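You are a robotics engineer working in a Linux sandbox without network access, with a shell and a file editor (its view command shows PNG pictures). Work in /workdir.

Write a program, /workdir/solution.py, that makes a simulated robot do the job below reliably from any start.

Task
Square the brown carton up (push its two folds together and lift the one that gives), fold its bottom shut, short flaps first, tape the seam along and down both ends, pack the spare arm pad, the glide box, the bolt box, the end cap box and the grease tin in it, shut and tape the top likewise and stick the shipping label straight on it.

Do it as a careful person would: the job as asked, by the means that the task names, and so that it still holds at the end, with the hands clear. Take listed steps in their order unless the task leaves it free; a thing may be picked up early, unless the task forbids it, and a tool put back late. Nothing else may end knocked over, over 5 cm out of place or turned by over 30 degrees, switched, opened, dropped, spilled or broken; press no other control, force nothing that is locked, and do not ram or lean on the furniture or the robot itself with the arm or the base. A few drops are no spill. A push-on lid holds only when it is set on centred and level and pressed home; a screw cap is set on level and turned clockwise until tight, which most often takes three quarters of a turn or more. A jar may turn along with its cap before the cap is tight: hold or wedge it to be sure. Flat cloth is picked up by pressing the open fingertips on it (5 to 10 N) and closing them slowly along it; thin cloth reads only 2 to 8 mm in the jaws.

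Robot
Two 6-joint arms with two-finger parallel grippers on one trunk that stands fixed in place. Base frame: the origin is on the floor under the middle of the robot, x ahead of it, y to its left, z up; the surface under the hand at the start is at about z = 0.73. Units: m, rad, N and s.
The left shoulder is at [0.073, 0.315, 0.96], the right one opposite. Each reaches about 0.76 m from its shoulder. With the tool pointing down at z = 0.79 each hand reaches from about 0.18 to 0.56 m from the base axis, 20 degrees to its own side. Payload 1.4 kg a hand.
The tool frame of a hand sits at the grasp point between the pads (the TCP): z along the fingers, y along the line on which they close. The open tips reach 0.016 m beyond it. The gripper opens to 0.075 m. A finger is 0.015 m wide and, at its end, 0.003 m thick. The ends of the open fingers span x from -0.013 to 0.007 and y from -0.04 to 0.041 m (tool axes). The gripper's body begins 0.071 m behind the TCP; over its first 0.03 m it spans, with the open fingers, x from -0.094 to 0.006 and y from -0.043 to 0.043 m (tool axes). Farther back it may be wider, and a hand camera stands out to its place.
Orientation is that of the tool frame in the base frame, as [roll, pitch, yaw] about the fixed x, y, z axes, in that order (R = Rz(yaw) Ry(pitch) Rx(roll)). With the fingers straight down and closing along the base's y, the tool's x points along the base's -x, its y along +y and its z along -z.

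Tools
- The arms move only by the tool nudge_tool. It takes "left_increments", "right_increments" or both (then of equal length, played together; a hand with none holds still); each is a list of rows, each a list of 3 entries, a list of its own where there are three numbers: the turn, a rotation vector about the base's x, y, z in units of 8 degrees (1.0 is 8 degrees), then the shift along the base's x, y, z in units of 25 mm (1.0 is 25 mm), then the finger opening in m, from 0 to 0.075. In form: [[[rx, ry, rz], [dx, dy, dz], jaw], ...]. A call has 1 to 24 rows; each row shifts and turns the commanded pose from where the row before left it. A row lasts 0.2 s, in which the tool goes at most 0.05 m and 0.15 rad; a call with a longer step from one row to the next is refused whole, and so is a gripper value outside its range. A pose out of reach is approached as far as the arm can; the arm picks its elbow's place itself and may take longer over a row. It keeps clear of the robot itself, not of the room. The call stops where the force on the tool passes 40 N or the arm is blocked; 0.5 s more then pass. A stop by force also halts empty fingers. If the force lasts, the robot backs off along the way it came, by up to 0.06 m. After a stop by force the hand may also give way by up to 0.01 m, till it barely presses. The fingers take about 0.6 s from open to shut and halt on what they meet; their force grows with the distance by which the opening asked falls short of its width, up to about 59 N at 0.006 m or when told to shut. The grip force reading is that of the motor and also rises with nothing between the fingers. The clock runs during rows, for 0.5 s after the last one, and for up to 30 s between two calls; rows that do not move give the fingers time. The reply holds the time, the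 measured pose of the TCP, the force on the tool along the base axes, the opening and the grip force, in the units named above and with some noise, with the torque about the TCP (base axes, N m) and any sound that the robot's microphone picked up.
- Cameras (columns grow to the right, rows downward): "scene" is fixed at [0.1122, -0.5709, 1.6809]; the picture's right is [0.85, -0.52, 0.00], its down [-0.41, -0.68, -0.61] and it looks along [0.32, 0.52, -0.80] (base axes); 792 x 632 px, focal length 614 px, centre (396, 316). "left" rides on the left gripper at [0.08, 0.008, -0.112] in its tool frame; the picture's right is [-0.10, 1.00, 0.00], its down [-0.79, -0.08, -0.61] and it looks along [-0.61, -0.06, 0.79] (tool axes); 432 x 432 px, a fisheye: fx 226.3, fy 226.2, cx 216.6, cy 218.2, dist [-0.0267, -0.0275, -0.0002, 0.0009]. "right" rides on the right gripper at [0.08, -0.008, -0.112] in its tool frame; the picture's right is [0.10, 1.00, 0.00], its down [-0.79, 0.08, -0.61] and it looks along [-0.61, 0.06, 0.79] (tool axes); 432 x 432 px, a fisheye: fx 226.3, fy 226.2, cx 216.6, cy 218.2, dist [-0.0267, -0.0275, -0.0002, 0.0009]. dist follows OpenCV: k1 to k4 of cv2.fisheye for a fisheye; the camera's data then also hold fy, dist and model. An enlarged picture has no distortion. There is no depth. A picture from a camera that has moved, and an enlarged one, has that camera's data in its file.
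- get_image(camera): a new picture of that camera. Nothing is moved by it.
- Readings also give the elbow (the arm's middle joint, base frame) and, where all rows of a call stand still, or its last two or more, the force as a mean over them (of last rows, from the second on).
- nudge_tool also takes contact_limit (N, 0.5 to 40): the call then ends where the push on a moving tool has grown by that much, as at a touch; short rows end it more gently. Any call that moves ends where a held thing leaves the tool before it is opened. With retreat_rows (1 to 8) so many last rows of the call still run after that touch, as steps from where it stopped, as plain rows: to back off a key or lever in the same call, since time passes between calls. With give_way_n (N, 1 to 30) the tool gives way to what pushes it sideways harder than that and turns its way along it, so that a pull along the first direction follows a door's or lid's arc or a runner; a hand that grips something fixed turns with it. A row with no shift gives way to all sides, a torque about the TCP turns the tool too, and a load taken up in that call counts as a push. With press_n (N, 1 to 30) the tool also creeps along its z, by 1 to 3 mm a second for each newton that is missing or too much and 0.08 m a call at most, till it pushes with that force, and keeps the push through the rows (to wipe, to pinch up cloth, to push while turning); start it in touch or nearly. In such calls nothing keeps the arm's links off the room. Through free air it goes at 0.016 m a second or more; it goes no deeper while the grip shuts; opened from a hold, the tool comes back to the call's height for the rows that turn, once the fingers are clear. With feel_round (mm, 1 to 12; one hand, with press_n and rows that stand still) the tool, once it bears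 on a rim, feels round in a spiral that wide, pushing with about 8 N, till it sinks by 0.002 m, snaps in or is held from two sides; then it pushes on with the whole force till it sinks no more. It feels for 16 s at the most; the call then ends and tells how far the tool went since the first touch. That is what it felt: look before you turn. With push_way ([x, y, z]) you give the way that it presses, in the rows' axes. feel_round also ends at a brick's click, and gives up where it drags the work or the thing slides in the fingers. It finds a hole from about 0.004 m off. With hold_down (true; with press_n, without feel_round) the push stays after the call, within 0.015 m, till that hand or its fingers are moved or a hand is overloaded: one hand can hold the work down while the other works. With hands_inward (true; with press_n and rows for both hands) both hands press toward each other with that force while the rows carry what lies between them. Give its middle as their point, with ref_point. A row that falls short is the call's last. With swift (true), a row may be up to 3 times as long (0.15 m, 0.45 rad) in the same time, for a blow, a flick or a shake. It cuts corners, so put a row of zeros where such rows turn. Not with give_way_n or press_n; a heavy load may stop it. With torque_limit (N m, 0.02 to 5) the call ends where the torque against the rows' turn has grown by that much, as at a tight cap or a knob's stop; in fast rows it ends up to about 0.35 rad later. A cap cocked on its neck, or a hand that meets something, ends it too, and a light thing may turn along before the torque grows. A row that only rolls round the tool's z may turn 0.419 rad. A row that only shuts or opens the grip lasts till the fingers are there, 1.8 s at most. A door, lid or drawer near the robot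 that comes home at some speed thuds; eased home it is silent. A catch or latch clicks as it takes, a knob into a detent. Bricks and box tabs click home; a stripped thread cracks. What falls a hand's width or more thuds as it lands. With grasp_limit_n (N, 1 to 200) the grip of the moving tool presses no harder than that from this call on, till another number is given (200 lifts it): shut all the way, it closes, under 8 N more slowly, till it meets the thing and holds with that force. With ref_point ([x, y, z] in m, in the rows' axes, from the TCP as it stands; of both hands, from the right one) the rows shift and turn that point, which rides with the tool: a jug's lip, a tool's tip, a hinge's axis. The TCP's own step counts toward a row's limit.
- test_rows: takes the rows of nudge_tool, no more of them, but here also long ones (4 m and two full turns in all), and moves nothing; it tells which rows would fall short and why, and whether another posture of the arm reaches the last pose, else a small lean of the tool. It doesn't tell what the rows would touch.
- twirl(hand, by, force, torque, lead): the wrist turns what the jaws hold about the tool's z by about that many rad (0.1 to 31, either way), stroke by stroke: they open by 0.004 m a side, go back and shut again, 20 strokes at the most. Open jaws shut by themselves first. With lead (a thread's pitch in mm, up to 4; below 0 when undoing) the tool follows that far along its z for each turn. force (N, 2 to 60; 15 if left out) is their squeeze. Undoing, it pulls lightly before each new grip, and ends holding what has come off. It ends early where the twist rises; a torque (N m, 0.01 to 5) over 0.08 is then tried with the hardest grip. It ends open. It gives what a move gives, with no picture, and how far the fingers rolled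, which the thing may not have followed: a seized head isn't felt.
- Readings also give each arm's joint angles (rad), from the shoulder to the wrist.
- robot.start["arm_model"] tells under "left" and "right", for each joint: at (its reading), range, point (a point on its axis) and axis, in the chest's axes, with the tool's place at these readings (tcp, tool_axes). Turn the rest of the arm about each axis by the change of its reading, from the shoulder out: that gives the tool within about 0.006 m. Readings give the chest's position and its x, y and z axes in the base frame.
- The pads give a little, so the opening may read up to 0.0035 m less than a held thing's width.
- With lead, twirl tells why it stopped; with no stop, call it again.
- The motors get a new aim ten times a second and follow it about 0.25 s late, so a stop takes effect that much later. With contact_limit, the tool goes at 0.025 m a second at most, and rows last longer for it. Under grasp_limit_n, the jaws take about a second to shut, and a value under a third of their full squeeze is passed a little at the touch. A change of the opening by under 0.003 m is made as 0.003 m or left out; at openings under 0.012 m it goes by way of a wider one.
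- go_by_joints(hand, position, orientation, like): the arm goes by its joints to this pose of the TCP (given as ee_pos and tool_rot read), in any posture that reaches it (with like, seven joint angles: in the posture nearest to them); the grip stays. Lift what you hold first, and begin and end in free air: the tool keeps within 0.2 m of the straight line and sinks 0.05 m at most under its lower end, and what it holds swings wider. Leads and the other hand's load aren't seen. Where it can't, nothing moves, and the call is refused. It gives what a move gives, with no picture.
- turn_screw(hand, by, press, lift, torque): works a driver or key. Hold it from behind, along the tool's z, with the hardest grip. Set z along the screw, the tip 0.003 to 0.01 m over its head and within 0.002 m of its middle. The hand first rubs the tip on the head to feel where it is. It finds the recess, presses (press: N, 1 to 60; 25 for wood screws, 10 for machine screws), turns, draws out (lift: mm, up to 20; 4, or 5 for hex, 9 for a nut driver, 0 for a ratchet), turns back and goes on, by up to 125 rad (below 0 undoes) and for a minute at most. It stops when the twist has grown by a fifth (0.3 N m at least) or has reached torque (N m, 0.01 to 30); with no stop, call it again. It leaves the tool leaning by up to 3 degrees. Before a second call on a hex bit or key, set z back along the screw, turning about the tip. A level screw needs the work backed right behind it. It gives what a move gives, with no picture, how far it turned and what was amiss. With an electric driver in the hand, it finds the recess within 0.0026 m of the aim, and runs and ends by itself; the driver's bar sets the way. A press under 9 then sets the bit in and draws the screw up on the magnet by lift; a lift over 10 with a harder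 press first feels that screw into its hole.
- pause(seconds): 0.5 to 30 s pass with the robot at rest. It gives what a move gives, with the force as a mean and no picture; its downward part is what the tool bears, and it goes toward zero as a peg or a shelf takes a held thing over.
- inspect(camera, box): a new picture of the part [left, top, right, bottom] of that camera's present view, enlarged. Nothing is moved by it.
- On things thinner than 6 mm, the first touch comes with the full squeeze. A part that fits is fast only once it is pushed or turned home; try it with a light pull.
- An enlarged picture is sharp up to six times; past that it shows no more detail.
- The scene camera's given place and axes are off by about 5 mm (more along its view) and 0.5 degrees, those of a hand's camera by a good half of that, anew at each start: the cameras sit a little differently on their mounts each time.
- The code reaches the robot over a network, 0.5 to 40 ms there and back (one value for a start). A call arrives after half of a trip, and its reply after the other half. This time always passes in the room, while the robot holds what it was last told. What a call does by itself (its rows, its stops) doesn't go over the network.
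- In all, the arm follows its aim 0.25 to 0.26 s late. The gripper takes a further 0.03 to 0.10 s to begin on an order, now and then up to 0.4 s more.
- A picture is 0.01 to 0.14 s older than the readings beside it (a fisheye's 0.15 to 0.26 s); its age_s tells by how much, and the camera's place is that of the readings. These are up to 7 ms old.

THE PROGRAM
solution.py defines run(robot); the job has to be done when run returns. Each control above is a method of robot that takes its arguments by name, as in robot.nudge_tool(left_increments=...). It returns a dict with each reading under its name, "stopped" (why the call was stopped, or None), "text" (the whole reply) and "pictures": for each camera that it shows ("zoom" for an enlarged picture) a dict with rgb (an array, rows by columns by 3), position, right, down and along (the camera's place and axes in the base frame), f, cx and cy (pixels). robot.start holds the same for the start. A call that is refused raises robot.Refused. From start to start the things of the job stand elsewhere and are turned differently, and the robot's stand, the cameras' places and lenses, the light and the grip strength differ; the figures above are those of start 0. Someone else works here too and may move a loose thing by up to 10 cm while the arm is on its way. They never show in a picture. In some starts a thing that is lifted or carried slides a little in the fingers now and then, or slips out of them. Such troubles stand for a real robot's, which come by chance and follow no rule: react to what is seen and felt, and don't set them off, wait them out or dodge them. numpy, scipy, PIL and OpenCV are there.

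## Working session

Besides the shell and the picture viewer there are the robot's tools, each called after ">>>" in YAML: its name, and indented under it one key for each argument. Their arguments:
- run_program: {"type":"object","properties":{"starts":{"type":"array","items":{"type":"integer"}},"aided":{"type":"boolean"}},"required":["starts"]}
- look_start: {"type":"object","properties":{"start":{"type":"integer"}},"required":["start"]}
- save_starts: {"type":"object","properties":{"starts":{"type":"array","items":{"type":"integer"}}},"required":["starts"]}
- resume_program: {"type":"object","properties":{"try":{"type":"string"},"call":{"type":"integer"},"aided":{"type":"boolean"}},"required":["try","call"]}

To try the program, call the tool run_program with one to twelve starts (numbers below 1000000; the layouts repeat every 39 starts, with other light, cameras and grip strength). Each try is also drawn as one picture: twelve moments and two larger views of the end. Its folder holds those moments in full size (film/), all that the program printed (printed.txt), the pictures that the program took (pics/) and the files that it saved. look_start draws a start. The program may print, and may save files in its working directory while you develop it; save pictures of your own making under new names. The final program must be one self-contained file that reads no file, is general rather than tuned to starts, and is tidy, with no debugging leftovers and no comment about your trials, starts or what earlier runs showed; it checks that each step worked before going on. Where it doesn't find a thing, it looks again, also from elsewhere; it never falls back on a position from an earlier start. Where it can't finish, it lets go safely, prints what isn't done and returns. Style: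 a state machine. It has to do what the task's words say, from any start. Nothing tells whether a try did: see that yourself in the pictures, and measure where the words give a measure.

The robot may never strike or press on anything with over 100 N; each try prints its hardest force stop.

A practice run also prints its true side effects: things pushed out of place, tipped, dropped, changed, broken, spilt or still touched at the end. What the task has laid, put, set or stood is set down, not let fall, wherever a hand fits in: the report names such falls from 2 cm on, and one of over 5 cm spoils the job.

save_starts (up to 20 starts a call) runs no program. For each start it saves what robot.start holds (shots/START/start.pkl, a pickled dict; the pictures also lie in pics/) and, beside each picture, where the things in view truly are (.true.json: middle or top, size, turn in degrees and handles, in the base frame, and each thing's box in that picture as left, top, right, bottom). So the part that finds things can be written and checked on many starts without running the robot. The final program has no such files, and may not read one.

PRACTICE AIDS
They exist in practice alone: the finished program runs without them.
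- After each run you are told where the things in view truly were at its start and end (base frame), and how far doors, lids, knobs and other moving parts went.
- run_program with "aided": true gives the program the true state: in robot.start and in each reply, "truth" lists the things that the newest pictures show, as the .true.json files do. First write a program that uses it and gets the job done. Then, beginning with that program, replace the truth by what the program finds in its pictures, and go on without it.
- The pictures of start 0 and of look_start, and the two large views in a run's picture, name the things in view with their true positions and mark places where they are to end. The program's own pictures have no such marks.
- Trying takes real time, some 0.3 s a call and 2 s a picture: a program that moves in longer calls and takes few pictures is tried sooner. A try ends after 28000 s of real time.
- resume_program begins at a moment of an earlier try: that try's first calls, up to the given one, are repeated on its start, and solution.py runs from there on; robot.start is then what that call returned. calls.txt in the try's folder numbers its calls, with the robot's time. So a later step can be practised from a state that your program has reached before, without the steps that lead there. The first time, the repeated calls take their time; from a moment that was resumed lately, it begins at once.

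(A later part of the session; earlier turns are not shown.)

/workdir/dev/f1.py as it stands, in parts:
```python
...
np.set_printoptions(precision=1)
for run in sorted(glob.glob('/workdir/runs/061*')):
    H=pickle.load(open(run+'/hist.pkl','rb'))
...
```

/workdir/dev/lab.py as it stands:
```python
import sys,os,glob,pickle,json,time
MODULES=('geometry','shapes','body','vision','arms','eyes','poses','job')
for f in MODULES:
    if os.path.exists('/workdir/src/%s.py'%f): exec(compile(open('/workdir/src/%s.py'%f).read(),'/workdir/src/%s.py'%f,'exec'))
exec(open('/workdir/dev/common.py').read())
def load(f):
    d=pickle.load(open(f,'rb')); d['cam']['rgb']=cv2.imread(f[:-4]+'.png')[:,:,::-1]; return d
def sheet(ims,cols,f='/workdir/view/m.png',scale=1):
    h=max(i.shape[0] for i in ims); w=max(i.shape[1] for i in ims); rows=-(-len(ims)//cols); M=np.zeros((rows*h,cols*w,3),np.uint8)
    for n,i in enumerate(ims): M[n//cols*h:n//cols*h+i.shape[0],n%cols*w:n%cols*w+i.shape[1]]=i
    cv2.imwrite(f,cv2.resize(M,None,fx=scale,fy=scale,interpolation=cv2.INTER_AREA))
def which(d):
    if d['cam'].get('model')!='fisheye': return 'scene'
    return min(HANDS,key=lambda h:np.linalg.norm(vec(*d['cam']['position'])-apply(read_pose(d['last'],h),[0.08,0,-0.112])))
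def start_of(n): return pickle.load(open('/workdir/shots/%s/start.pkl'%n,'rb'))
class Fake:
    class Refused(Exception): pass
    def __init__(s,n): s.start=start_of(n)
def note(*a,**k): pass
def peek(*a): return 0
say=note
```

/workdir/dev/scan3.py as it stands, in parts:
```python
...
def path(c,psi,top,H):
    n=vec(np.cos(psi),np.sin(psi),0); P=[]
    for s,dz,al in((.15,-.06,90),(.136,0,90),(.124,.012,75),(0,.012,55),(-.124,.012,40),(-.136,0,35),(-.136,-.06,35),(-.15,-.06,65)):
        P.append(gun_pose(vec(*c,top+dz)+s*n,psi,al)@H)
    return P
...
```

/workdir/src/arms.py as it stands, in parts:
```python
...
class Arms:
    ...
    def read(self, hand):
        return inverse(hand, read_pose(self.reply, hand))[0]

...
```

>>> run_program:
  starts: [5,6,2,19]
  aided: true

```text
start 5: the program ran to its end; ended at 260 s after 179 calls; force stops 0; side effects: none; picture: runs/068_start5/film.png
truly, at the start (base frame, m): brown carton middle [0.44, 0.025, 0.732], turned -90.0 degrees; spare arm pad middle [0.52, 0.318, 0.754], turned 90.0 degrees; brown carton inside top [0.395, 0.025, 0.818], turned -90.0 degrees; glide box middle [0.73, 0.278, 0.761], turned 90.0 degrees; bolt box middle [0.635, 0.273, 0.757], turned 90.0 degrees; end cap box middle [0.73, 0.373, 0.759], turned 180.0 degrees; grease tin middle [0.625, 0.368, 0.757], turned 90.0 degrees; shipping label middle [0.535, -0.515, 0.817], turned -90.0 degrees; brown carton back bottom flap middle [0.346, -0.145, 0.742], turned to 0.0 degrees (shut 90.0, open 0.0); brown carton front bottom flap middle [0.346, 0.025, 0.732], turned to 0.0 degrees (shut 90.0, open 0.0); brown carton back wall middle [0.44, -0.145, 0.742], turned to 178.0 degrees (shut 90.0, open 0.0);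 brown carton left bottom flap middle [0.35, 0.06, 0.739], turned to 0.0 degrees (shut 90.0, open 0.0); brown carton left wall middle [0.44, 0.06, 0.739], turned to 2.0 degrees (shut 90.0, open 0.0); brown carton back top flap middle [0.534, -0.145, 0.742], turned to 0.0 degrees (shut 90.0, open 0.0); brown carton front top flap middle [0.534, 0.025, 0.732], turned to 0.0 degrees (shut 90.0, open 0.0); brown carton left top flap middle [0.53, 0.06, 0.739], turned to 0.0 degrees (shut 90.0, open 0.0)
truly, at the end (base frame, m): brown carton middle [0.387, -0.123, 0.866], turned 7.0 degrees; spare arm pad middle [0.52, 0.318, 0.754], turned 90.0 degrees; brown carton inside top [0.377, -0.037, 0.911], turned 7.0 degrees; glide box middle [0.73, 0.278, 0.761], turned 90.0 degrees; bolt box middle [0.635, 0.273, 0.757], turned 90.0 degrees; end cap box middle [0.73, 0.373, 0.759], turned 180.0 degrees; grease tin middle [0.625, 0.368, 0.757], turned 90.0 degrees; shipping label middle [0.535, -0.516, 0.817], turned -90.0 degrees; red tape gun middle [0.386, -0.482, 0.771], turned 43.0 degrees; brown carton front bottom flap middle [0.388, -0.137, 0.958], turned to -18.4 degrees (shut 90.0, open 0.0); packing board middle [0.52, -0.445, 0.736], turned -90.0 degrees; teal work t-shirt middle [0.477, 0.622, 0.774], its own corners (two of the hem, then the upper outer ends) [[0.383, 0.614, 0.734], [0.488, 0.642, 0.732], [0.397, 0.494, 0.742], [0.408, 0.682, 0.731]], the middle of its top edge [0.588, 0.59, 0.734], 12% lying open; label feeder middle [0.561, -0.516, 0.779], turned -90.0 degrees; brown carton left bottom flap middle [0.317, -0.066, 0.956], turned to 1.3 degrees (shut 90.0, open 0.0); brown carton front top flap middle [0.387, -0.123, 0.773], turned to -0.5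 degrees (shut 90.0, open 0.0); brown carton left wall middle [0.317, -0.065, 0.866], turned to 46.7 degrees (shut 90.0, open 0.0)
truly, parts that move: brown carton back bottom flap turns from 90 (shut) to 0 (open) degrees: 0 at the start, -7 to 0 on the way, -1.4 at the end; brown carton front bottom flap turns from 90 (shut) to 0 (open) degrees: 0 at the start, -36.3 to 0.5 on the way, -18.4 at the end; brown carton back wall turns from 90 (shut) to 0 (open) degrees: 178 at the start, 45 to 178 on the way, 140.9 at the end; brown carton left bottom flap turns from 90 (shut) to 0 (open) degrees: 0 at the start, -2 to 11.9 on the way, 1.3 at the end; brown carton left wall turns from 90 (shut) to 0 (open) degrees: 2 at the start, 2 to 135 on the way, 46.7 at the end; brown carton back top flap turns from 90 (shut) to 0 (open) degrees: 0 at the start, 0 to 0 on the way, 0 at the end; brown carton front top flap turns from 90 (shut) to 0 (open) degrees: 0 at the start, -0.5 to 1.1 on the way, -0.5 at the end; brown carton left top flap turns from 90 (shut) to 0 (open) degrees: 0 at the start, 0 to 0 on the way, 0 at the end
fold_short: can't make out the carton

start 6: the program ran to its end; ended at 277 s after 184 calls; force stops 0; side effects: none; picture: runs/068_start6/film.png
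truly, at the start (base frame, m): brown carton middle [0.397, 0.182, 0.732], turned -86.0 degrees; spare arm pad middle [0.6, 0.438, 0.754], turned -93.0 degrees; brown carton inside top [0.353, 0.179, 0.818], turned -86.0 degrees; glide box middle [0.393, 0.49, 0.761], turned -93.0 degrees; bolt box middle [0.488, 0.49, 0.757], turned -93.0 degrees; end cap box middle [0.388, 0.395, 0.759], turned -3.0 degrees; grease tin middle [0.493, 0.394, 0.757], turned -93.0 degrees; shipping label middle [0.533, -0.332, 0.817], turned -88.0 degrees; brown carton back bottom flap middle [0.316, 0.005, 0.742], turned to 0.0 degrees (shut 90.0, open 0.0); brown carton right bottom flap middle [0.323, -0.029, 0.735], turned to -0.0 degrees (shut 90.0, open 0.0); brown carton back wall middle [0.41, 0.012, 0.742], turned to 178.0 degrees (shut 90.0, open 0.0); brown carton front bottom flap middle [0.303, 0.175, 0.732], turned to 0.0 degrees (shut 90.0, open 0.0); brown carton right wall middle [0.412, -0.023, 0.735], turned to 2.0 degrees (shut 90.0, open 0.0); brown carton left bottom flap middle [0.305, 0.21, 0.739], turned to 0.0 degrees (shut 90.0, open 0.0); order board middle [0.506, 0.444, 0.736], turned -93.0 degrees; brown carton left wall middle [0.394, 0.217, 0.739], turned to 2.0 degrees (shut 90.0, open 0.0)
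truly, at the end (base frame, m): brown carton middle [0.302, 0.065, 0.866], turned 1.0 degrees; spare arm pad middle [0.6, 0.438, 0.754], turned -93.0 degrees; brown carton inside top [0.3, 0.152, 0.911], turned 1.0 degrees; glide box middle [0.393, 0.49, 0.761], turned -93.0 degrees; bolt box middle [0.488, 0.49, 0.757], turned -93.0 degrees; end cap box middle [0.388, 0.395, 0.759], turned -3.0 degrees; grease tin middle [0.493, 0.394, 0.757], turned -93.0 degrees; shipping label middle [0.533, -0.332, 0.817], turned -88.0 degrees; brown carton back bottom flap middle [0.405, 0.204, 0.96], turned to -0.5 degrees (shut 90.0, open 0.0); brown carton back wall middle [0.405, 0.204, 0.866], turned to 128.9 degrees (shut 90.0, open 0.0); red tape gun middle [0.395, -0.313, 0.771], turned 67.0 degrees; brown carton left bottom flap middle [0.234, 0.132, 0.956], turned to 3.3 degrees (shut 90.0, open 0.0); order board middle [0.506, 0.444, 0.736], turned -93.0 degrees; brown carton right bottom flap middle [0.474, 0.137, 0.956], turned to 2.7 degrees (shut 90.0, open 0.0); brown carton back top flap middle [0.405, 0.203, 0.773], turned to 1.3 degrees (shut 90.0, open 0.0); brown carton left wall middle [0.232, 0.133, 0.866], turned to 51.1 degrees (shut 90.0, open 0.0)
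truly, parts that move: brown carton back bottom flap turns from 90 (shut) to 0 (open) degrees: 0 at the start, -13.8 to 1 on the way, -0.5 at the end; brown carton right bottom flap turns from 90 (shut) to 0 (open) degrees: -0 at the start, -0.9 to 12.6 on the way, 2.7 at the end; brown carton back wall turns from 90 (shut) to 0 (open) degrees: 178 at the start, 45 to 178 on the way, 128.9 at the end; brown carton front bottom flap turns from 90 (shut) to 0 (open) degrees: 0 at the start, -13.8 to 1.1 on the way, -1.4 at the end; brown carton right wall turns from 90 (shut) to 0 (open) degrees: 2 at the start, 2 to 135 on the way, 46.4 at the end; brown carton left bottom flap turns from 90 (shut) to 0 (open) degrees: 0 at the start, -0.8 to 12.7 on the way, 3.3 at the end; brown carton left wall turns from 90 (shut) to 0 (open) degrees: 2 at the start, 2 to 135 on the way, 51.1 at the end; brown carton left top flap turns from 90 (shut) to 0 (open) degrees: 0 at the start, 0 to 0 on the way, 0 at the end
fold_short: can't make out the carton

start 2: the program ran to its end; ended at 308 s after 199 calls; force stops 0; side effects: none; picture: runs/068_start2/film.png
truly, at the start (base frame, m): brown carton middle [0.418, 0.022, 0.732], turned -82.0 degrees; spare arm pad middle [0.763, 0.298, 0.754], turned -86.0 degrees; brown carton inside top [0.374, 0.016, 0.818], turned -82.0 degrees; glide box middle [0.551, 0.322, 0.761], turned -86.0 degrees; bolt box middle [0.645, 0.334, 0.757], turned -86.0 degrees; end cap box middle [0.558, 0.227, 0.759], turned 4.0 degrees; grease tin middle [0.662, 0.24, 0.757], turned -86.0 degrees; shipping label middle [0.533, -0.491, 0.817], turned -86.0 degrees; brown carton back bottom flap middle [0.347, -0.159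, 0.742], turned to 0.0 degrees (shut 90.0, open 0.0); brown carton back wall middle [0.44, -0.146, 0.742], turned to 178.0 degrees (shut 90.0, open 0.0); brown carton front bottom flap middle [0.325, 0.01, 0.732], turned to 0.0 degrees (shut 90.0, open 0.0); brown carton left bottom flap middle [0.324, 0.045, 0.739], turned to 0.0 degrees (shut 90.0, open 0.0); teal work t-shirt middle [0.477, 0.622, 0.774], its own corners (two of the hem, then the upper outer ends) [[0.383, 0.614, 0.734], [0.488, 0.642, 0.732], [0.397, 0.494, 0.742], [0.408, 0.682, 0.731]], the middle of its top edge [0.588, 0.59, 0.734], 12% lying open; brown carton left wall middle [0.413, 0.057, 0.739], turned to 2.0 degrees (shut 90.0, open 0.0); brown carton back top flap middle [0.533, -0.134, 0.742], turned to 0.0 degrees (shut 90.0, open 0.0); brown carton front top flap middle [0.511, 0.035, 0.732], turned to 0.0 degrees (shut 90.0, open 0.0)
truly, at the end (base frame, m): brown carton middle [0.486, -0.163, 0.866], turned -32.0 degrees; spare arm pad middle [0.764, 0.298, 0.754], turned -86.0 degrees; glide box middle [0.551, 0.322, 0.761], turned -86.0 degrees; bolt box middle [0.646, 0.334, 0.757], turned -86.0 degrees; end cap box middle [0.556, 0.232, 0.759], turned 3.0 degrees; grease tin middle [0.663, 0.24, 0.757], turned -86.0 degrees; shipping label middle [0.533, -0.491, 0.817], turned -86.0 degrees; red tape gun middle [0.379, -0.474, 0.771], turned 42.0 degrees; brown carton front bottom flap middle [0.487, -0.162, 0.96], turned to 1.5 degrees (shut 90.0, open 0.0); packing board middle [0.513, -0.422, 0.736], turned -86.0 degrees; label feeder middle [0.559, -0.489, 0.779], turned -86.0 degrees; teal work t-shirt middle [0.477, 0.622, 0.774], its own corners (two of the hem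, then the upper outer ends) [[0.383, 0.614, 0.734], [0.488, 0.642, 0.732], [0.397, 0.494, 0.742], [0.408, 0.682, 0.731]], the middle of its top edge [0.588, 0.59, 0.734], 12% lying open; brown carton front top flap middle [0.487, -0.163, 0.773], turned to 0.5 degrees (shut 90.0, open 0.0); brown carton right bottom flap middle [0.613, -0.139, 0.945], turned to 42.7 degrees (shut 90.0, open 0.0); brown carton left bottom flap middle [0.437, -0.029, 0.956], turned to 8.3 degrees (shut 90.0, open 0.0); brown carton right wall middle [0.637, -0.156, 0.866], turned to 88.8 degrees (shut 90.0, open 0.0)
truly, parts that move: brown carton back bottom flap turns from 90 (shut) to 0 (open) degrees: 0 at the start, -0.1 to 2.3 on the way, 1.5 at the end; brown carton back wall turns from 90 (shut) to 0 (open) degrees: 178 at the start, 45 to 178 on the way, 91.2 at the end; brown carton front bottom flap turns from 90 (shut) to 0 (open) degrees: 0 at the start, 0 to 2.3 on the way, 1.5 at the end; brown carton left bottom flap turns from 90 (shut) to 0 (open) degrees: 0 at the start, -1.8 to 20.7 on the way, 8.3 at the end; brown carton left wall turns from 90 (shut) to 0 (open) degrees: 2 at the start, 2 to 116.3 on the way, 88.8 at the end; brown carton back top flap turns from 90 (shut) to 0 (open) degrees: 0 at the start, 0 to 0 on the way, 0 at the end; brown carton front top flap turns from 90 (shut) to 0 (open) degrees: 0 at the start, -1.6 to 2.5 on the way, 0.5 at the end; brown carton right bottom flap turns from 90 (shut) to 0 (open) degrees: -0 at the start, -1.4 to 44.6 on the way, 42.7 at the end
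fold_long: can't make out the carton

start 19: the program ran to its end; ended at 317 s after 210 calls; force stops 1, the hardest at 40 N; side effects: none; picture: runs/068_start19/film.png
truly, at the start (base frame, m): brown carton middle [0.422, 0.183, 0.732], turned -85.0 degrees; spare arm pad middle [0.581, 0.434, 0.754], turned -98.0 degrees; brown carton inside top [0.378, 0.179, 0.818], turned -85.0 degrees; glide box middle [0.379, 0.504, 0.761], turned -98.0 degrees; bolt box middle [0.473, 0.495, 0.757], turned -98.0 degrees; end cap box middle [0.365, 0.41, 0.759], turned -8.0 degrees; grease tin middle [0.47, 0.399, 0.757], turned -98.0 degrees; shipping label middle [0.483, -0.366, 0.817], turned -107.0 degrees; brown carton back bottom flap middle [0.344, 0.006, 0.742], turned to 0.0 degrees (shut 90.0, open 0.0); brown carton back wall middle [0.438, 0.014, 0.742], turned to 178.0 degrees (shut 90.0, open 0.0); brown carton front bottom flap middle [0.329, 0.175, 0.732], turned to 0.0 degrees (shut 90.0, open 0.0); brown carton left bottom flap middle [0.33, 0.21, 0.739], turned to 0.0 degrees (shut 90.0, open 0.0); brown carton left wall middle [0.419, 0.218, 0.739], turned to 2.0 degrees (shut 90.0, open 0.0); brown carton back top flap middle [0.531, 0.023, 0.742], turned to 0.0 degrees (shut 90.0, open 0.0); teal work t-shirt middle [0.477, 0.772, 0.774], its own corners (two of the hem, then the upper outer ends) [[0.383, 0.764, 0.734], [0.488, 0.792, 0.732], [0.397, 0.644, 0.742], [0.408, 0.832, 0.731]], the middle of its top edge [0.588, 0.74, 0.734], 12% lying open; brown carton front top flap middle [0.516, 0.192, 0.732], turned to 0.0 degrees (shut 90.0, open 0.0)
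truly, at the end (base frame, m): brown carton middle [0.465, -0.059, 0.866], turned -24.0 degrees; spare arm pad middle [0.581, 0.434, 0.754], turned -98.0 degrees; brown carton inside top [0.5, 0.02, 0.911], turned -24.0 degrees; glide box middle [0.379, 0.504, 0.761], turned -98.0 degrees; bolt box middle [0.473, 0.495, 0.757], turned -98.0 degrees; end cap box middle [0.365, 0.41, 0.759], turned -8.0 degrees; grease tin middle [0.47, 0.399, 0.757], turned -98.0 degrees; shipping label middle [0.483, -0.366, 0.817], turned -107.0 degrees; red tape gun middle [0.418, -0.298, 0.771], turned 77.0 degrees; label feeder middle [0.508, -0.373, 0.779], turned -107.0 degrees; order board middle [0.487, 0.448, 0.736], turned -98.0 degrees; packing board middle [0.489, -0.294, 0.736], turned -107.0 degrees; brown carton left bottom flap middle [0.399, 0.065, 0.956], turned to 10.5 degrees (shut 90.0, open 0.0); brown carton left wall middle [0.391, 0.069, 0.866], turned to 88.2 degrees (shut 90.0, open 0.0); brown carton back bottom flap middle [0.54, 0.096, 0.96], turned to 1.4 degrees (shut 90.0, open 0.0); brown carton front bottom flap middle [0.465, -0.059, 0.96], turned to 0.9 degrees (shut 90.0, open 0.0)
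truly, parts that move: brown carton back bottom flap turns from 90 (shut) to 0 (open) degrees: 0 at the start, -1.5 to 2.5 on the way, 1.4 at the end; brown carton back wall turns from 90 (shut) to 0 (open) degrees: 178 at the start, 45 to 178 on the way, 91.8 at the end; brown carton front bottom flap turns from 90 (shut) to 0 (open) degrees: 0 at the start, 0 to 2.1 on the way, 0.9 at the end; brown carton left bottom flap turns from 90 (shut) to 0 (open) degrees: 0 at the start, -0.7 to 23 on the way, 10.5 at the end; brown carton left wall turns from 90 (shut) to 0 (open) degrees: 2 at the start, 2 to 109.5 on the way, 88.2 at the end; brown carton back top flap turns from 90 (shut) to 0 (open) degrees: 0 at the start, -1.5 to 16 on the way, 16 at the end; brown carton front top flap turns from 90 (shut) to 0 (open) degrees: 0 at the start, -7.2 to 3.8 on the way, 0.1 at the end; brown carton left top flap turns from 90 (shut) to 0 (open) degrees: 0 at the start, -2.6 to 0 on the way, -1.3 at the end
tape: stopped in row 1 (right hand): the force on the tool passed its limit at 40 N (the readings are from after the stop); the commanded pose is now the measured one
```

```bash
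cd /workdir; dev/l '5|6|2|19' 200 'ninety|shifted|alone|114|over |bend|held T|TROUBLE|==|carton met.*open [5-9]' | grep -v -E '== (turn_gun|centre|squeeze)'
```

```text
## 068_start19
70 clamp left [-32.8 128.7 0.5] right [ -31.4 -285.3 8.2] floor -0.59 over 8.80 span 413.93
95 == square_up t=116
109    ninety T[0.565 0.171 0.819] a[0.98 -0.21 -0.00] b-12 tilt 1 open 87.1 bot 0/0/0/0 top 0/0/0/-0 F [ 0 -1 -5] [ 1 2 -2]
114 carton met [0.61] at 0.530 0.052 -10 open 86 flaps 0/0/-1/0 err [-3.6 4.1 0.4] 0.2 tilt 0 open 86.9 bot 0/0/0/0 top 0/0/0/-0
116    shifted T[0.538 0.049 0.816] a[0.99 -0.14 0.00] b-8 tilt 1 open 108.1 bot 0/0/0/0 top 0/0/0/-0 F [-1 -4 0] [ 0 2 -5]
119    alone T[0.536 0.052 0.814] a[0.99 -0.14 0.01] b-8 tilt -0 open 109.8 bot 0/0/0/0 top 1/0/0/-0 F [ 1 -1 -5] [-1 1 -3]
121    114 T[0.531 0.073 0.804] a[0.98 -0.18 -0.00] b-10 tilt 0 open 123.6 bot 1/0/0/0 top 1/0/0/-0 F [ 1 -1 -4] [-1 -1 -2]
123    over T[0.549 0.112 0.793] a[0.98 -0.20 0.00] b-11 tilt -0 open 135.0 bot 1/0/0/0 top 1/0/0/-0 F [ 1 -1 -4] [ 1 1 -4]
128 carton met [0.34 0.35 0.63 0.47] at 0.529 0.056 -11 open 85 flaps 0/0/-1/0 err [-3.6 4. 0.3] 0.1 tilt 0 open 86.7 bot 1/0/0/0 top 1/0/0/-0
128 == stand_up t=155
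132 carton met [0.65] at 0.529 0.050 -11 open 86 flaps 1/-0/0/-0 err [-3. 0.6 0.2] 0.1 tilt 0 open 86.0 bot 1/0/0/0 top 1/0/0/-0
153 carton met [0.65] at 0.417 0.038 57 open 91 flaps 2/-0/-0/-1 err [-2.7 -1.7 0.9] 0.4 tilt -0 open 90.9 bot 1/-1/0/0 top 1/0/0/-0
153 == fold_short t=199
157 carton met [0.55] at 0.414 0.039 57 open 91 flaps 1/-0/0/-1 err [-3.6 2.3 0.9] 0.1 tilt -0 open 90.7 bot 1/-1/0/1 top 1/0/0/-0
162    bend 151 165 T[0.464 0.004 0.866] a[-0.00 0.00 -1.00] b58 tilt 0 open 87.4 bot 1/20/-2/118 top 1/0/0/-0 F [ 1 0 -8] [ 0 0 -2]
164    held T[0.465 0.004 0.866] a[-0.00 -0.00 -1.00] b58 tilt 0 open 87.4 bot 1/19/-2/120 top 1/0/0/-0 F [ 0 0 -6] [-1 0 -2]
168 carton met [0.18 0.47] at 0.490 -0.014 59 open 88 flaps -0/92/-2/89 err [-4.2 2.8 0.8] 0.0 tilt 0 open 87.3 bot 1/10/-2/72 top 1/0/0/-0
168 == fold_long t=248
172 carton met [0.48] at 0.501 -0.020 57 open 88 flaps -1/92/-3/88 err [-2.7 -0. 0.5] 0.2 tilt 0 open 87.3 bot 1/11/-1/72 top 1/0/0/-0
192 carton met [0.20 0.18 0.25 0.27] at 0.505 -0.014 74 open 88 flaps 53/90/50/89 err [ -1. -3.5 -29.7] 0.7 tilt 3 open 88.3 bot 2/11/2/72 top -0/-1/11/-0
192 == tape t=287
204    TROUBLE tape stopped in row 1 (right hand): the force on the tool passed its limit at 40 N (the readings are from after the stop); the commanded pose is now the measured one T[0.500 0.020 0.866
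## 068_start2
69 clamp left [-28.1 128.1 0.5] right [ -30.8 -282.4 7.7] floor -1.43 over 9.08 span 410.48
94 == square_up t=116
108    ninety T[0.540 0.038 0.819] a[1.00 -0.01 -0.00] b-1 tilt 0 open 88.6 bot 0/0/0/-0 top 0/0/0/-0 F [ 0 -1 -4] [ 1 2 -2]
113 carton met [0.42 0.38] at 0.537 -0.039 3 open 88 flaps -0/0/-0/0 err [-1.2 3.9 -4.2] 0.4 tilt 2 open 90.2 bot 0/0/0/-0 top 0/0/0/-0
115    shifted T[0.539 -0.046 0.819] a[1.00 0.05 0.00] b3 tilt 3 open 116.3 bot 0/0/0/-0 top 0/0/0/-0 F [ 0 -2 2] [ 0 2 -4]
118    alone T[0.534 -0.041 0.811] a[1.00 0.07 0.00] b4 tilt -0 open 113.9 bot 0/0/0/-0 top 1/0/0/-0 F [ 0 0 -1] [ 0 1 -2]
120    114 T[0.528 -0.024 0.802] a[1.00 0.05 -0.00] b3 tilt 0 open 126.8 bot 0/0/0/-0 top 1/0/0/-0 F [ 0 -1 0] [-1 -1 0]
122    over T[0.533 0.013 0.793] a[1.00 0.06 -0.00] b3 tilt -0 open 135.0 bot 0/0/0/-0 top 1/0/0/-0 F [ 0 0 -1] [ 0 2 -5]
127 carton met [0.28 0.29 0.65 0.62] at 0.532 -0.052 4 open 85 flaps -1/0/-0/0 err [-1.3 2.8 0.2] 0.3 tilt 0 open 86.7 bot 0/-0/0/-0 top 1/0/0/-0
127 == stand_up t=156
133 carton met [0.65] at 0.533 -0.056 3 open 86 flaps 0/1/0/1 err [-1. 1.3 0.4] -0.1 tilt 0 open 86.3 bot 0/-0/0/-0 top 1/0/0/-0
155 carton met [0.67] at 0.439 -0.036 46 open 90 flaps 1/0/-0/1 err [-1.5 0.2 0.9] 0.3 tilt -0 open 90.3 bot 0/-1/-0/1 top 1/0/0/-0
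155 == fold_short t=206
159 carton met [0.55] at 0.438 -0.036 46 open 90 flaps 1/-0/-0/2 err [-1.5 0. 0.9] 0.3 tilt -0 open 90.2 bot 0/-1/-0/2 top 1/0/0/-0
164    bend 151 164 T[0.496 -0.086 0.866] a[-0.00 0.00 -1.00] b48 tilt 0 open 89.1 bot 0/8/-0/43 top 1/-0/0/-0 F [-1 1 -4] [0 0 0]
166    held T[0.496 -0.086 0.866] a[-0.00 0.00 -1.00] b48 tilt 0 open 89.1 bot 0/8/-0/43 top 1/-0/0/-0 F [-1 1 -2] [ 0 0 -1]
170 carton met [0.15 0.42] at 0.512 -0.100 48 open 88 flaps -0/88/-1/91 err [-0.7 0.8 0.8] -0.5 tilt 0 open 88.4 bot 0/8/-0/43 top 1/-0/0/-0
170 == fold_long t=256
174 carton met [0.43 0.42] at 0.518 -0.104 47 open 88 flaps -1/88/-0/90 err [-1.8 2.3 0.7] 0.2 tilt 0 open 86.6 bot 0/8/-0/43 top 1/-0/0/-0
194 carton met [0.12 0.11 0.17 0.19] at 0.530 -0.100 62 open 88 flaps 43/93/46/90 err [ -2.3 -1.5 -14.7] -1.0 tilt 3 open 89.1 bot 2/8/2/43 top -1/-0/0/-0
195    TROUBLE fold_long can't make out the carton T[0.532 -0.099 0.882] a[-0.12 -0.09 -0.99] b62 tilt 3 open 89.1 bot 2/8/2/43 top -1/-0/0/-0 F [-4 -6 1] [ 2 8 -3]
## 068_start5
68 clamp left [-30.1 128.2 1.4] right [ -27.5 -280.1 11.3] floor 0.24 over 11.10 span 408.35
93 == square_up t=112
107    ninety T[0.550 0.041 0.820] a[0.99 -0.11 -0.00] b-6 tilt 1 open 87.5 bot 0/0/0/-0 top 0/0/0/-0 F [ 0 0 -3] [ 1 2 -3]
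112 carton met [0.55] at 0.542 -0.036 -5 open 88 flaps -0/-0/-0/-0 err [ 0.1 1.5 -1.6] -0.5 tilt 1 open 89.8 bot 0/0/0/-0 top 0/0/0/-0
114    shifted T[0.546 -0.038 0.817] a[1.00 -0.06 -0.00] b-4 tilt 2 open 112.4 bot 0/0/0/-0 top 0/0/0/-0 F [ 0 -2 2] [-1 2 -4]
117    alone T[0.544 -0.033 0.812] a[1.00 -0.06 0.01] b-3 tilt -0 open 112.7 bot 0/0/0/-0 top 1/0/0/-0 F [ 0 0 -1] [-1 0 -2]
119    114 T[0.544 -0.019 0.805] a[1.00 -0.06 0.00] b-3 tilt -0 open 122.9 bot 0/0/0/-0 top 1/0/0/-0 F [ 0 0 -1] [-1 -1 -1]
121    over T[0.550 0.017 0.793] a[1.00 -0.07 -0.00] b-4 tilt -0 open 135.0 bot 0/0/0/-0 top 1/0/0/-0 F [ 0 0 -1] [ 1 1 -5]
126 carton met [0.31 0.28 0.59 0.36] at 0.545 -0.050 -4 open 87 flaps -1/-0/0/1 err [-0.6 -0.2 0.5] 0.1 tilt 0 open 86.8 bot 0/0/0/-0 top 1/0/0/-0
126 == stand_up t=152
131 carton met [0.65] at 0.546 -0.050 -4 open 86 flaps 1/-0/1/1 err [-0.2 -0.7 0.4] 0.2 tilt 0 open 86.2 bot 0/0/0/-0 top 1/0/0/-0
153 carton met [0.60] at 0.432 -0.035 48 open 90 flaps 1/-1/0/-0 err [ 0.4 -2.3 0.9] -0.2 tilt 0 open 89.5 bot 0/-1/0/0 top 1/0/0/-0
153 == fold_short t=195
157 carton met [0.55] at 0.430 -0.033 48 open 91 flaps 1/-1/1/0 err [1.3 0.6 0.7] 0.4 tilt 0 open 89.2 bot 0/-1/0/1 top 1/0/0/-0
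162    bend 126 110 T[0.467 -0.042 0.866] a[0.01 0.03 -1.00] b78 tilt 0 open 7.1 bot -34/7/-4/4 top 1/0/0/-0 F [-2 2 -5] [ 2 1 -14]
164    bend 128 113 T[0.467 -0.041 0.866] a[0.01 0.03 -1.00] b78 tilt 0 open 7.1 bot -34/5/-4/4 top 1/0/0/-0 F [-2 1 -6] [ 2 0 -14]
166    bend 130 113 T[0.467 -0.041 0.866] a[0.01 0.03 -1.00] b78 tilt 0 open 7.4 bot -34/3/-4/4 top 1/0/0/-0 F [-2 1 -6] [ 4 -1 -16]
168    bend 134 114 T[0.467 -0.041 0.866] a[0.00 0.02 -1.00] b78 tilt 0 open 8.4 bot -34/1/-3/4 top 1/0/0/-0 F [-2 1 -7] [ 4 -2 -16]
170    held T[0.467 -0.041 0.866] a[0.00 0.01 -1.00] b78 tilt 0 open 9.2 bot -34/0/-3/3 top 1/0/0/-0 F [-2 1 -7] [ 4 -1 -16]
174 carton met [0.09 0.14] at 0.329 -0.111 -2 open 90 flaps -1/90/-0/91 err [-113.6 -79.3 -22.9] -75.7 tilt -0 open 15.1 bot -30/4/-4/5 top 1/0/0/-0
175    TROUBLE fold_short can't make out the carton T[0.443 -0.031 0.890] a[0.04 0.12 -0.99] b74 tilt -0 open 15.2 bot -30/4/-4/5 top 1/0/0/-0 F [0 0 1] [0 0 3]
## 068_start6
68 clamp left [-36.3 126.5 1.8] right [ -23.5 -279.4 19.1] floor 1.23 over 17.88 span 405.96
70 clamp left [-36.3 126.5 1.8] right [ -22.4 -281.8 15.4] floor 1.23 over 14.20 span 408.31
72 clamp left [-36.3 126.6 1.8] right [ -21.1 -281.3 14.3] floor 1.23 over 13.03 span 407.91
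74 clamp left [-36.2 126.5 1.8] right [ -22.9 -282.7 12. ] floor 1.23 over 10.80 span 409.22
99 == square_up t=127
113    ninety T[0.551 0.186 0.819] a[1.00 -0.07 -0.01] b-4 tilt 0 open 84.8 bot 0/0/0/-0 top 0/0/0/-0 F [ 1 0 -5] [ 0 2 -2]
118 carton met [0.54] at 0.544 0.044 1 open 90 flaps 1/1/2/0 err [1.2 2.2 0.5] 0.1 tilt 0 open 88.3 bot 0/0/0/-0 top 0/0/0/-0
120    shifted T[0.549 0.047 0.818] a[1.00 0.06 -0.00] b3 tilt 1 open 103.5 bot 0/0/0/-0 top 0/0/0/-0 F [ 1 -2 2] [-1 3 -6]
123    alone T[0.547 0.054 0.815] a[1.00 0.06 -0.00] b3 tilt 0 open 107.4 bot 0/0/0/-0 top 1/0/0/-0 F [ 0 0 -1] [-2 -1 -2]
125    114 T[0.536 0.069 0.807] a[1.00 -0.01 0.00] b-1 tilt -0 open 120.1 bot 1/0/0/-0 top 1/0/0/-0 F [ 0 0 -1] [ 0 -1 -4]
127    over T[0.539 0.096 0.793] a[1.00 -0.01 -0.00] b-1 tilt -0 open 135.0 bot 1/0/0/-0 top 1/0/0/-0 F [ 0 0 -1] [ 2 1 -5]
132 carton met [0.32 0.33 0.54 0.43] at 0.542 0.027 -0 open 85 flaps 0/1/1/0 err [ 0. -0. 0.3] 0.2 tilt 0 open 85.6 bot 1/0/0/-0 top 1/0/0/-0
132 == stand_up t=166
136 carton met [0.60] at 0.542 0.028 -0 open 85 flaps 1/0/1/0 err [0.8 0.9 0.2] 0.1 tilt 0 open 84.8 bot 1/0/0/-0 top 1/0/0/-0
158 carton met [0.55] at 0.418 0.036 59 open 89 flaps 0/0/1/-1 err [-0.5 -0.9 0.9] 1.0 tilt -0 open 90.0 bot 1/0/1/-1 top 1/0/0/-0
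158 == fold_short t=211
162 carton met [0.58] at 0.420 0.039 58 open 90 flaps 0/1/1/-1 err [2.4 2.2 0.7] 0.2 tilt -0 open 89.9 bot 1/0/1/1 top 1/0/0/-0
167    bend 93 72 T[0.425 0.028 0.866] a[-0.00 0.00 -1.00] b94 tilt 0 open 18.5 bot -12/12/-13/12 top 1/0/0/-0 F [ 2 -1 -17] [ 5 2 -16]
169    bend 96 71 T[0.425 0.029 0.866] a[-0.00 0.00 -1.00] b94 tilt 0 open 19.6 bot -13/11/-14/11 top 1/0/0/-0 F [ 2 -1 -17] [ 5 2 -16]
171    bend 101 71 T[0.425 0.029 0.866] a[-0.00 0.00 -1.00] b94 tilt 0 open 20.1 bot -14/10/-13/10 top 1/0/0/-0 F [ 2 -1 -17] [ 5 1 -16]
173    bend 186 47 T[0.433 0.026 0.870] a[-0.03 0.07 -1.00] b93 tilt 2 open 22.6 bot -14/3/-7/9 top -3/0/0/-0 F [ 0 1 -2] [ 4 3 -18]
175    held T[0.434 0.029 0.871] a[-0.04 0.08 -1.00] b91 tilt 2 open 24.9 bot -14/3/-7/9 top -3/0/0/-0 F [ 0 1 -1] [ 4 4 -18]
179 carton met [0.09 0.13] at 0.465 0.039 87 open 90 flaps 1/91/-2/91 err [ 69.5 -14.7 -9. ] -4.9 tilt 7 open 25.5 bot -3/5/-4/5 top -3/0/0/-0
180    TROUBLE fold_short can't make out the carton T[0.395 0.053 0.876] a[-0.12 0.25 -0.96] b92 tilt 7 open 25.5 bot -3/5/-4/5 top -3/0/0/-0 F [1 0 0] [-2 0 2]
```

```bash
cd /workdir; python3 - <<'E'
exec(open('/workdir/dev/lab.py').read())
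fs=['runs/068_start19/pics/%s.png'%n for n in('155_zoom','156_left','157_right','162_zoom')]+['runs/068_start2/pics/%s.png'%n for n in('157_zoom','164_zoom')]
print([os.path.exists(f) for f in fs]); sheet([cv2.resize(cv2.imread(f),(500,500)) for f in fs if os.path.exists(f)],3)
E
ls runs/068_start19/pics | grep png | tr '\n' ' '
```

```text
[False, False, False, False, False, False]
000_left.png 000_right.png 000_scene.png 002_scene.png 003_left.png 004_right.png 007_left.png 008_right.png 010_left.png 011_right.png 014_left.png 015_right.png 017_left.png 018_right.png 021_left.png 022_right.png 026_zoom.png 027_right.png 038_zoom.png 039_right.png 047_zoom.png 048_right.png 049_zoom.png 052_zoom.png 053_left.png 054_right.png 067_zoom.png 068_left.png 069_right.png 071_zoom.png 072_left.png 073_right.png 084_zoom.png 087_zoom.png 089_zoom.png 091_zoom.png 093_zoom.png 096_zoom.png 100_zoom.png 104_zoom.png 109_zoom.png 110_left.png 111_right.png 113_zoom.png 114_left.png 115_right.png 128_zoom.png 131_zoom.png 132_left.png 133_right.png 136_zoom.png 139_zoom.png 141_zoom.png 144_zoom.png 147_zoom.png 148_left.png 149_right.png 152_zoom.png 153_left.png 154_right.png 163_zoom.png 173_zoom.png 176_zoom.png 177_left.png 178_right.png 180_zoom.png 181_left.png 182_right.png 188_zoom.png 191_zoom.png 193_zoom.png 194_left.png 195_right.png 197_zoom.png 198_left.png 199_right.png 204_zoom.png 209_zoom.png 212_zoom.png 215_zoom.png 219_zoom.png 220_left.png 221_right.png 224_zoom.png 225_right.png 234_zoom.png Traceback (most recent call last):
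  File "<stdin>", line 3, in <module>
  File "<string>", line 9, in sheet
ValueError: max() iterable argument is empty
```

View /workdir/view/m.png

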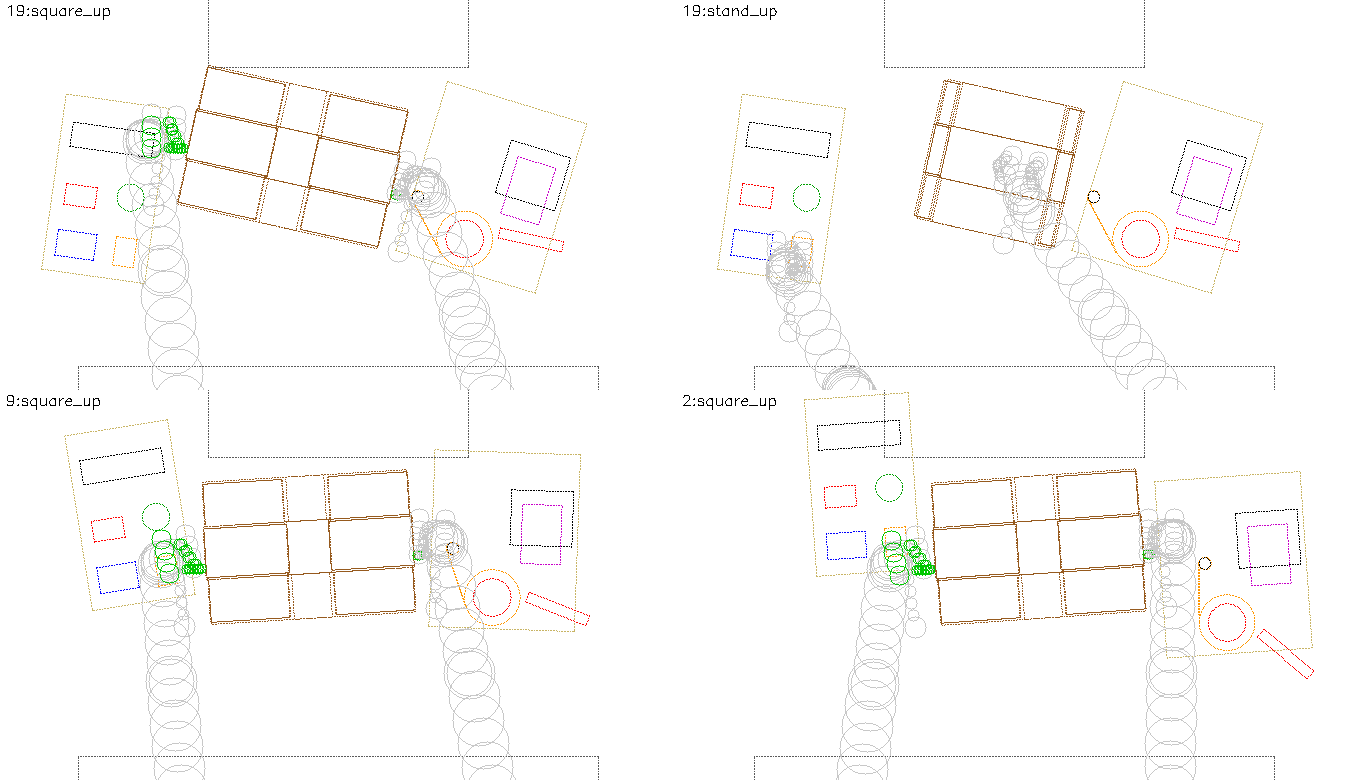

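```bash
cd /workdir; cat > dev/p <<'E'
#!/usr/bin/env python3
# p RUNGLOB size cols n1 n2 ...: sheet of pictures by file number
exec(open('/workdir/dev/lab.py').read())
run=glob.glob('/workdir/runs/'+sys.argv[1]+'*')[0]; s=int(sys.argv[2]); ims=[]
for n in sys.argv[4:]:
    f=glob.glob(run+'/pics/%03d_*.png'%int(n))[0]; i=cv2.imread(f); i=cv2.resize(i,None,fx=s/max(i.shape),fy=s/max(i.shape),interpolation=cv2.INTER_AREA); cv2.putText(i,n,(3,14),0,.5,(0,255,255)); ims.append(i)
sheet(ims,int(sys.argv[3]))
E
chmod +x dev/p; grep -n -E 'inspect|get_image' runs/068_start19/calls.txt | sed -n '45,75p' | tr '\n' ';'; dev/p 068_start19 450 3 176 177 178 180 181 188
```

```text
112:112 138.0 s inspect;113:113 138.1 s get_image;114:114 138.1 s get_image;116:116 140.6 s inspect;119:119 145.1 s inspect;121:121 146.9 s inspect;123:123 150.9 s inspect;126:126 154.6 s inspect;127:127 154.6 s get_image;128:128 154.6 s get_image;130:130 163.0 s inspect;131:131 163.0 s get_image;132:132 163.0 s get_image;140:140 177.0 s inspect;148:148 195.9 s inspect;151:151 198.8 s inspect;152:152 198.8 s get_image;153:153 198.9 s get_image;155:155 203.7 s inspect;156:156 203.7 s get_image;157:157 203.7 s get_image;162:162 214.7 s inspect;164:164 245.2 s inspect;166:166 248.0 s inspect;167:167 248.1 s get_image;168:168 248.1 s get_image;170:170 254.0 s inspect;171:171 254.0 s get_image;172:172 254.1 s get_image;176:176 258.4 s inspect;181:181 264.0 s inspect;
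```

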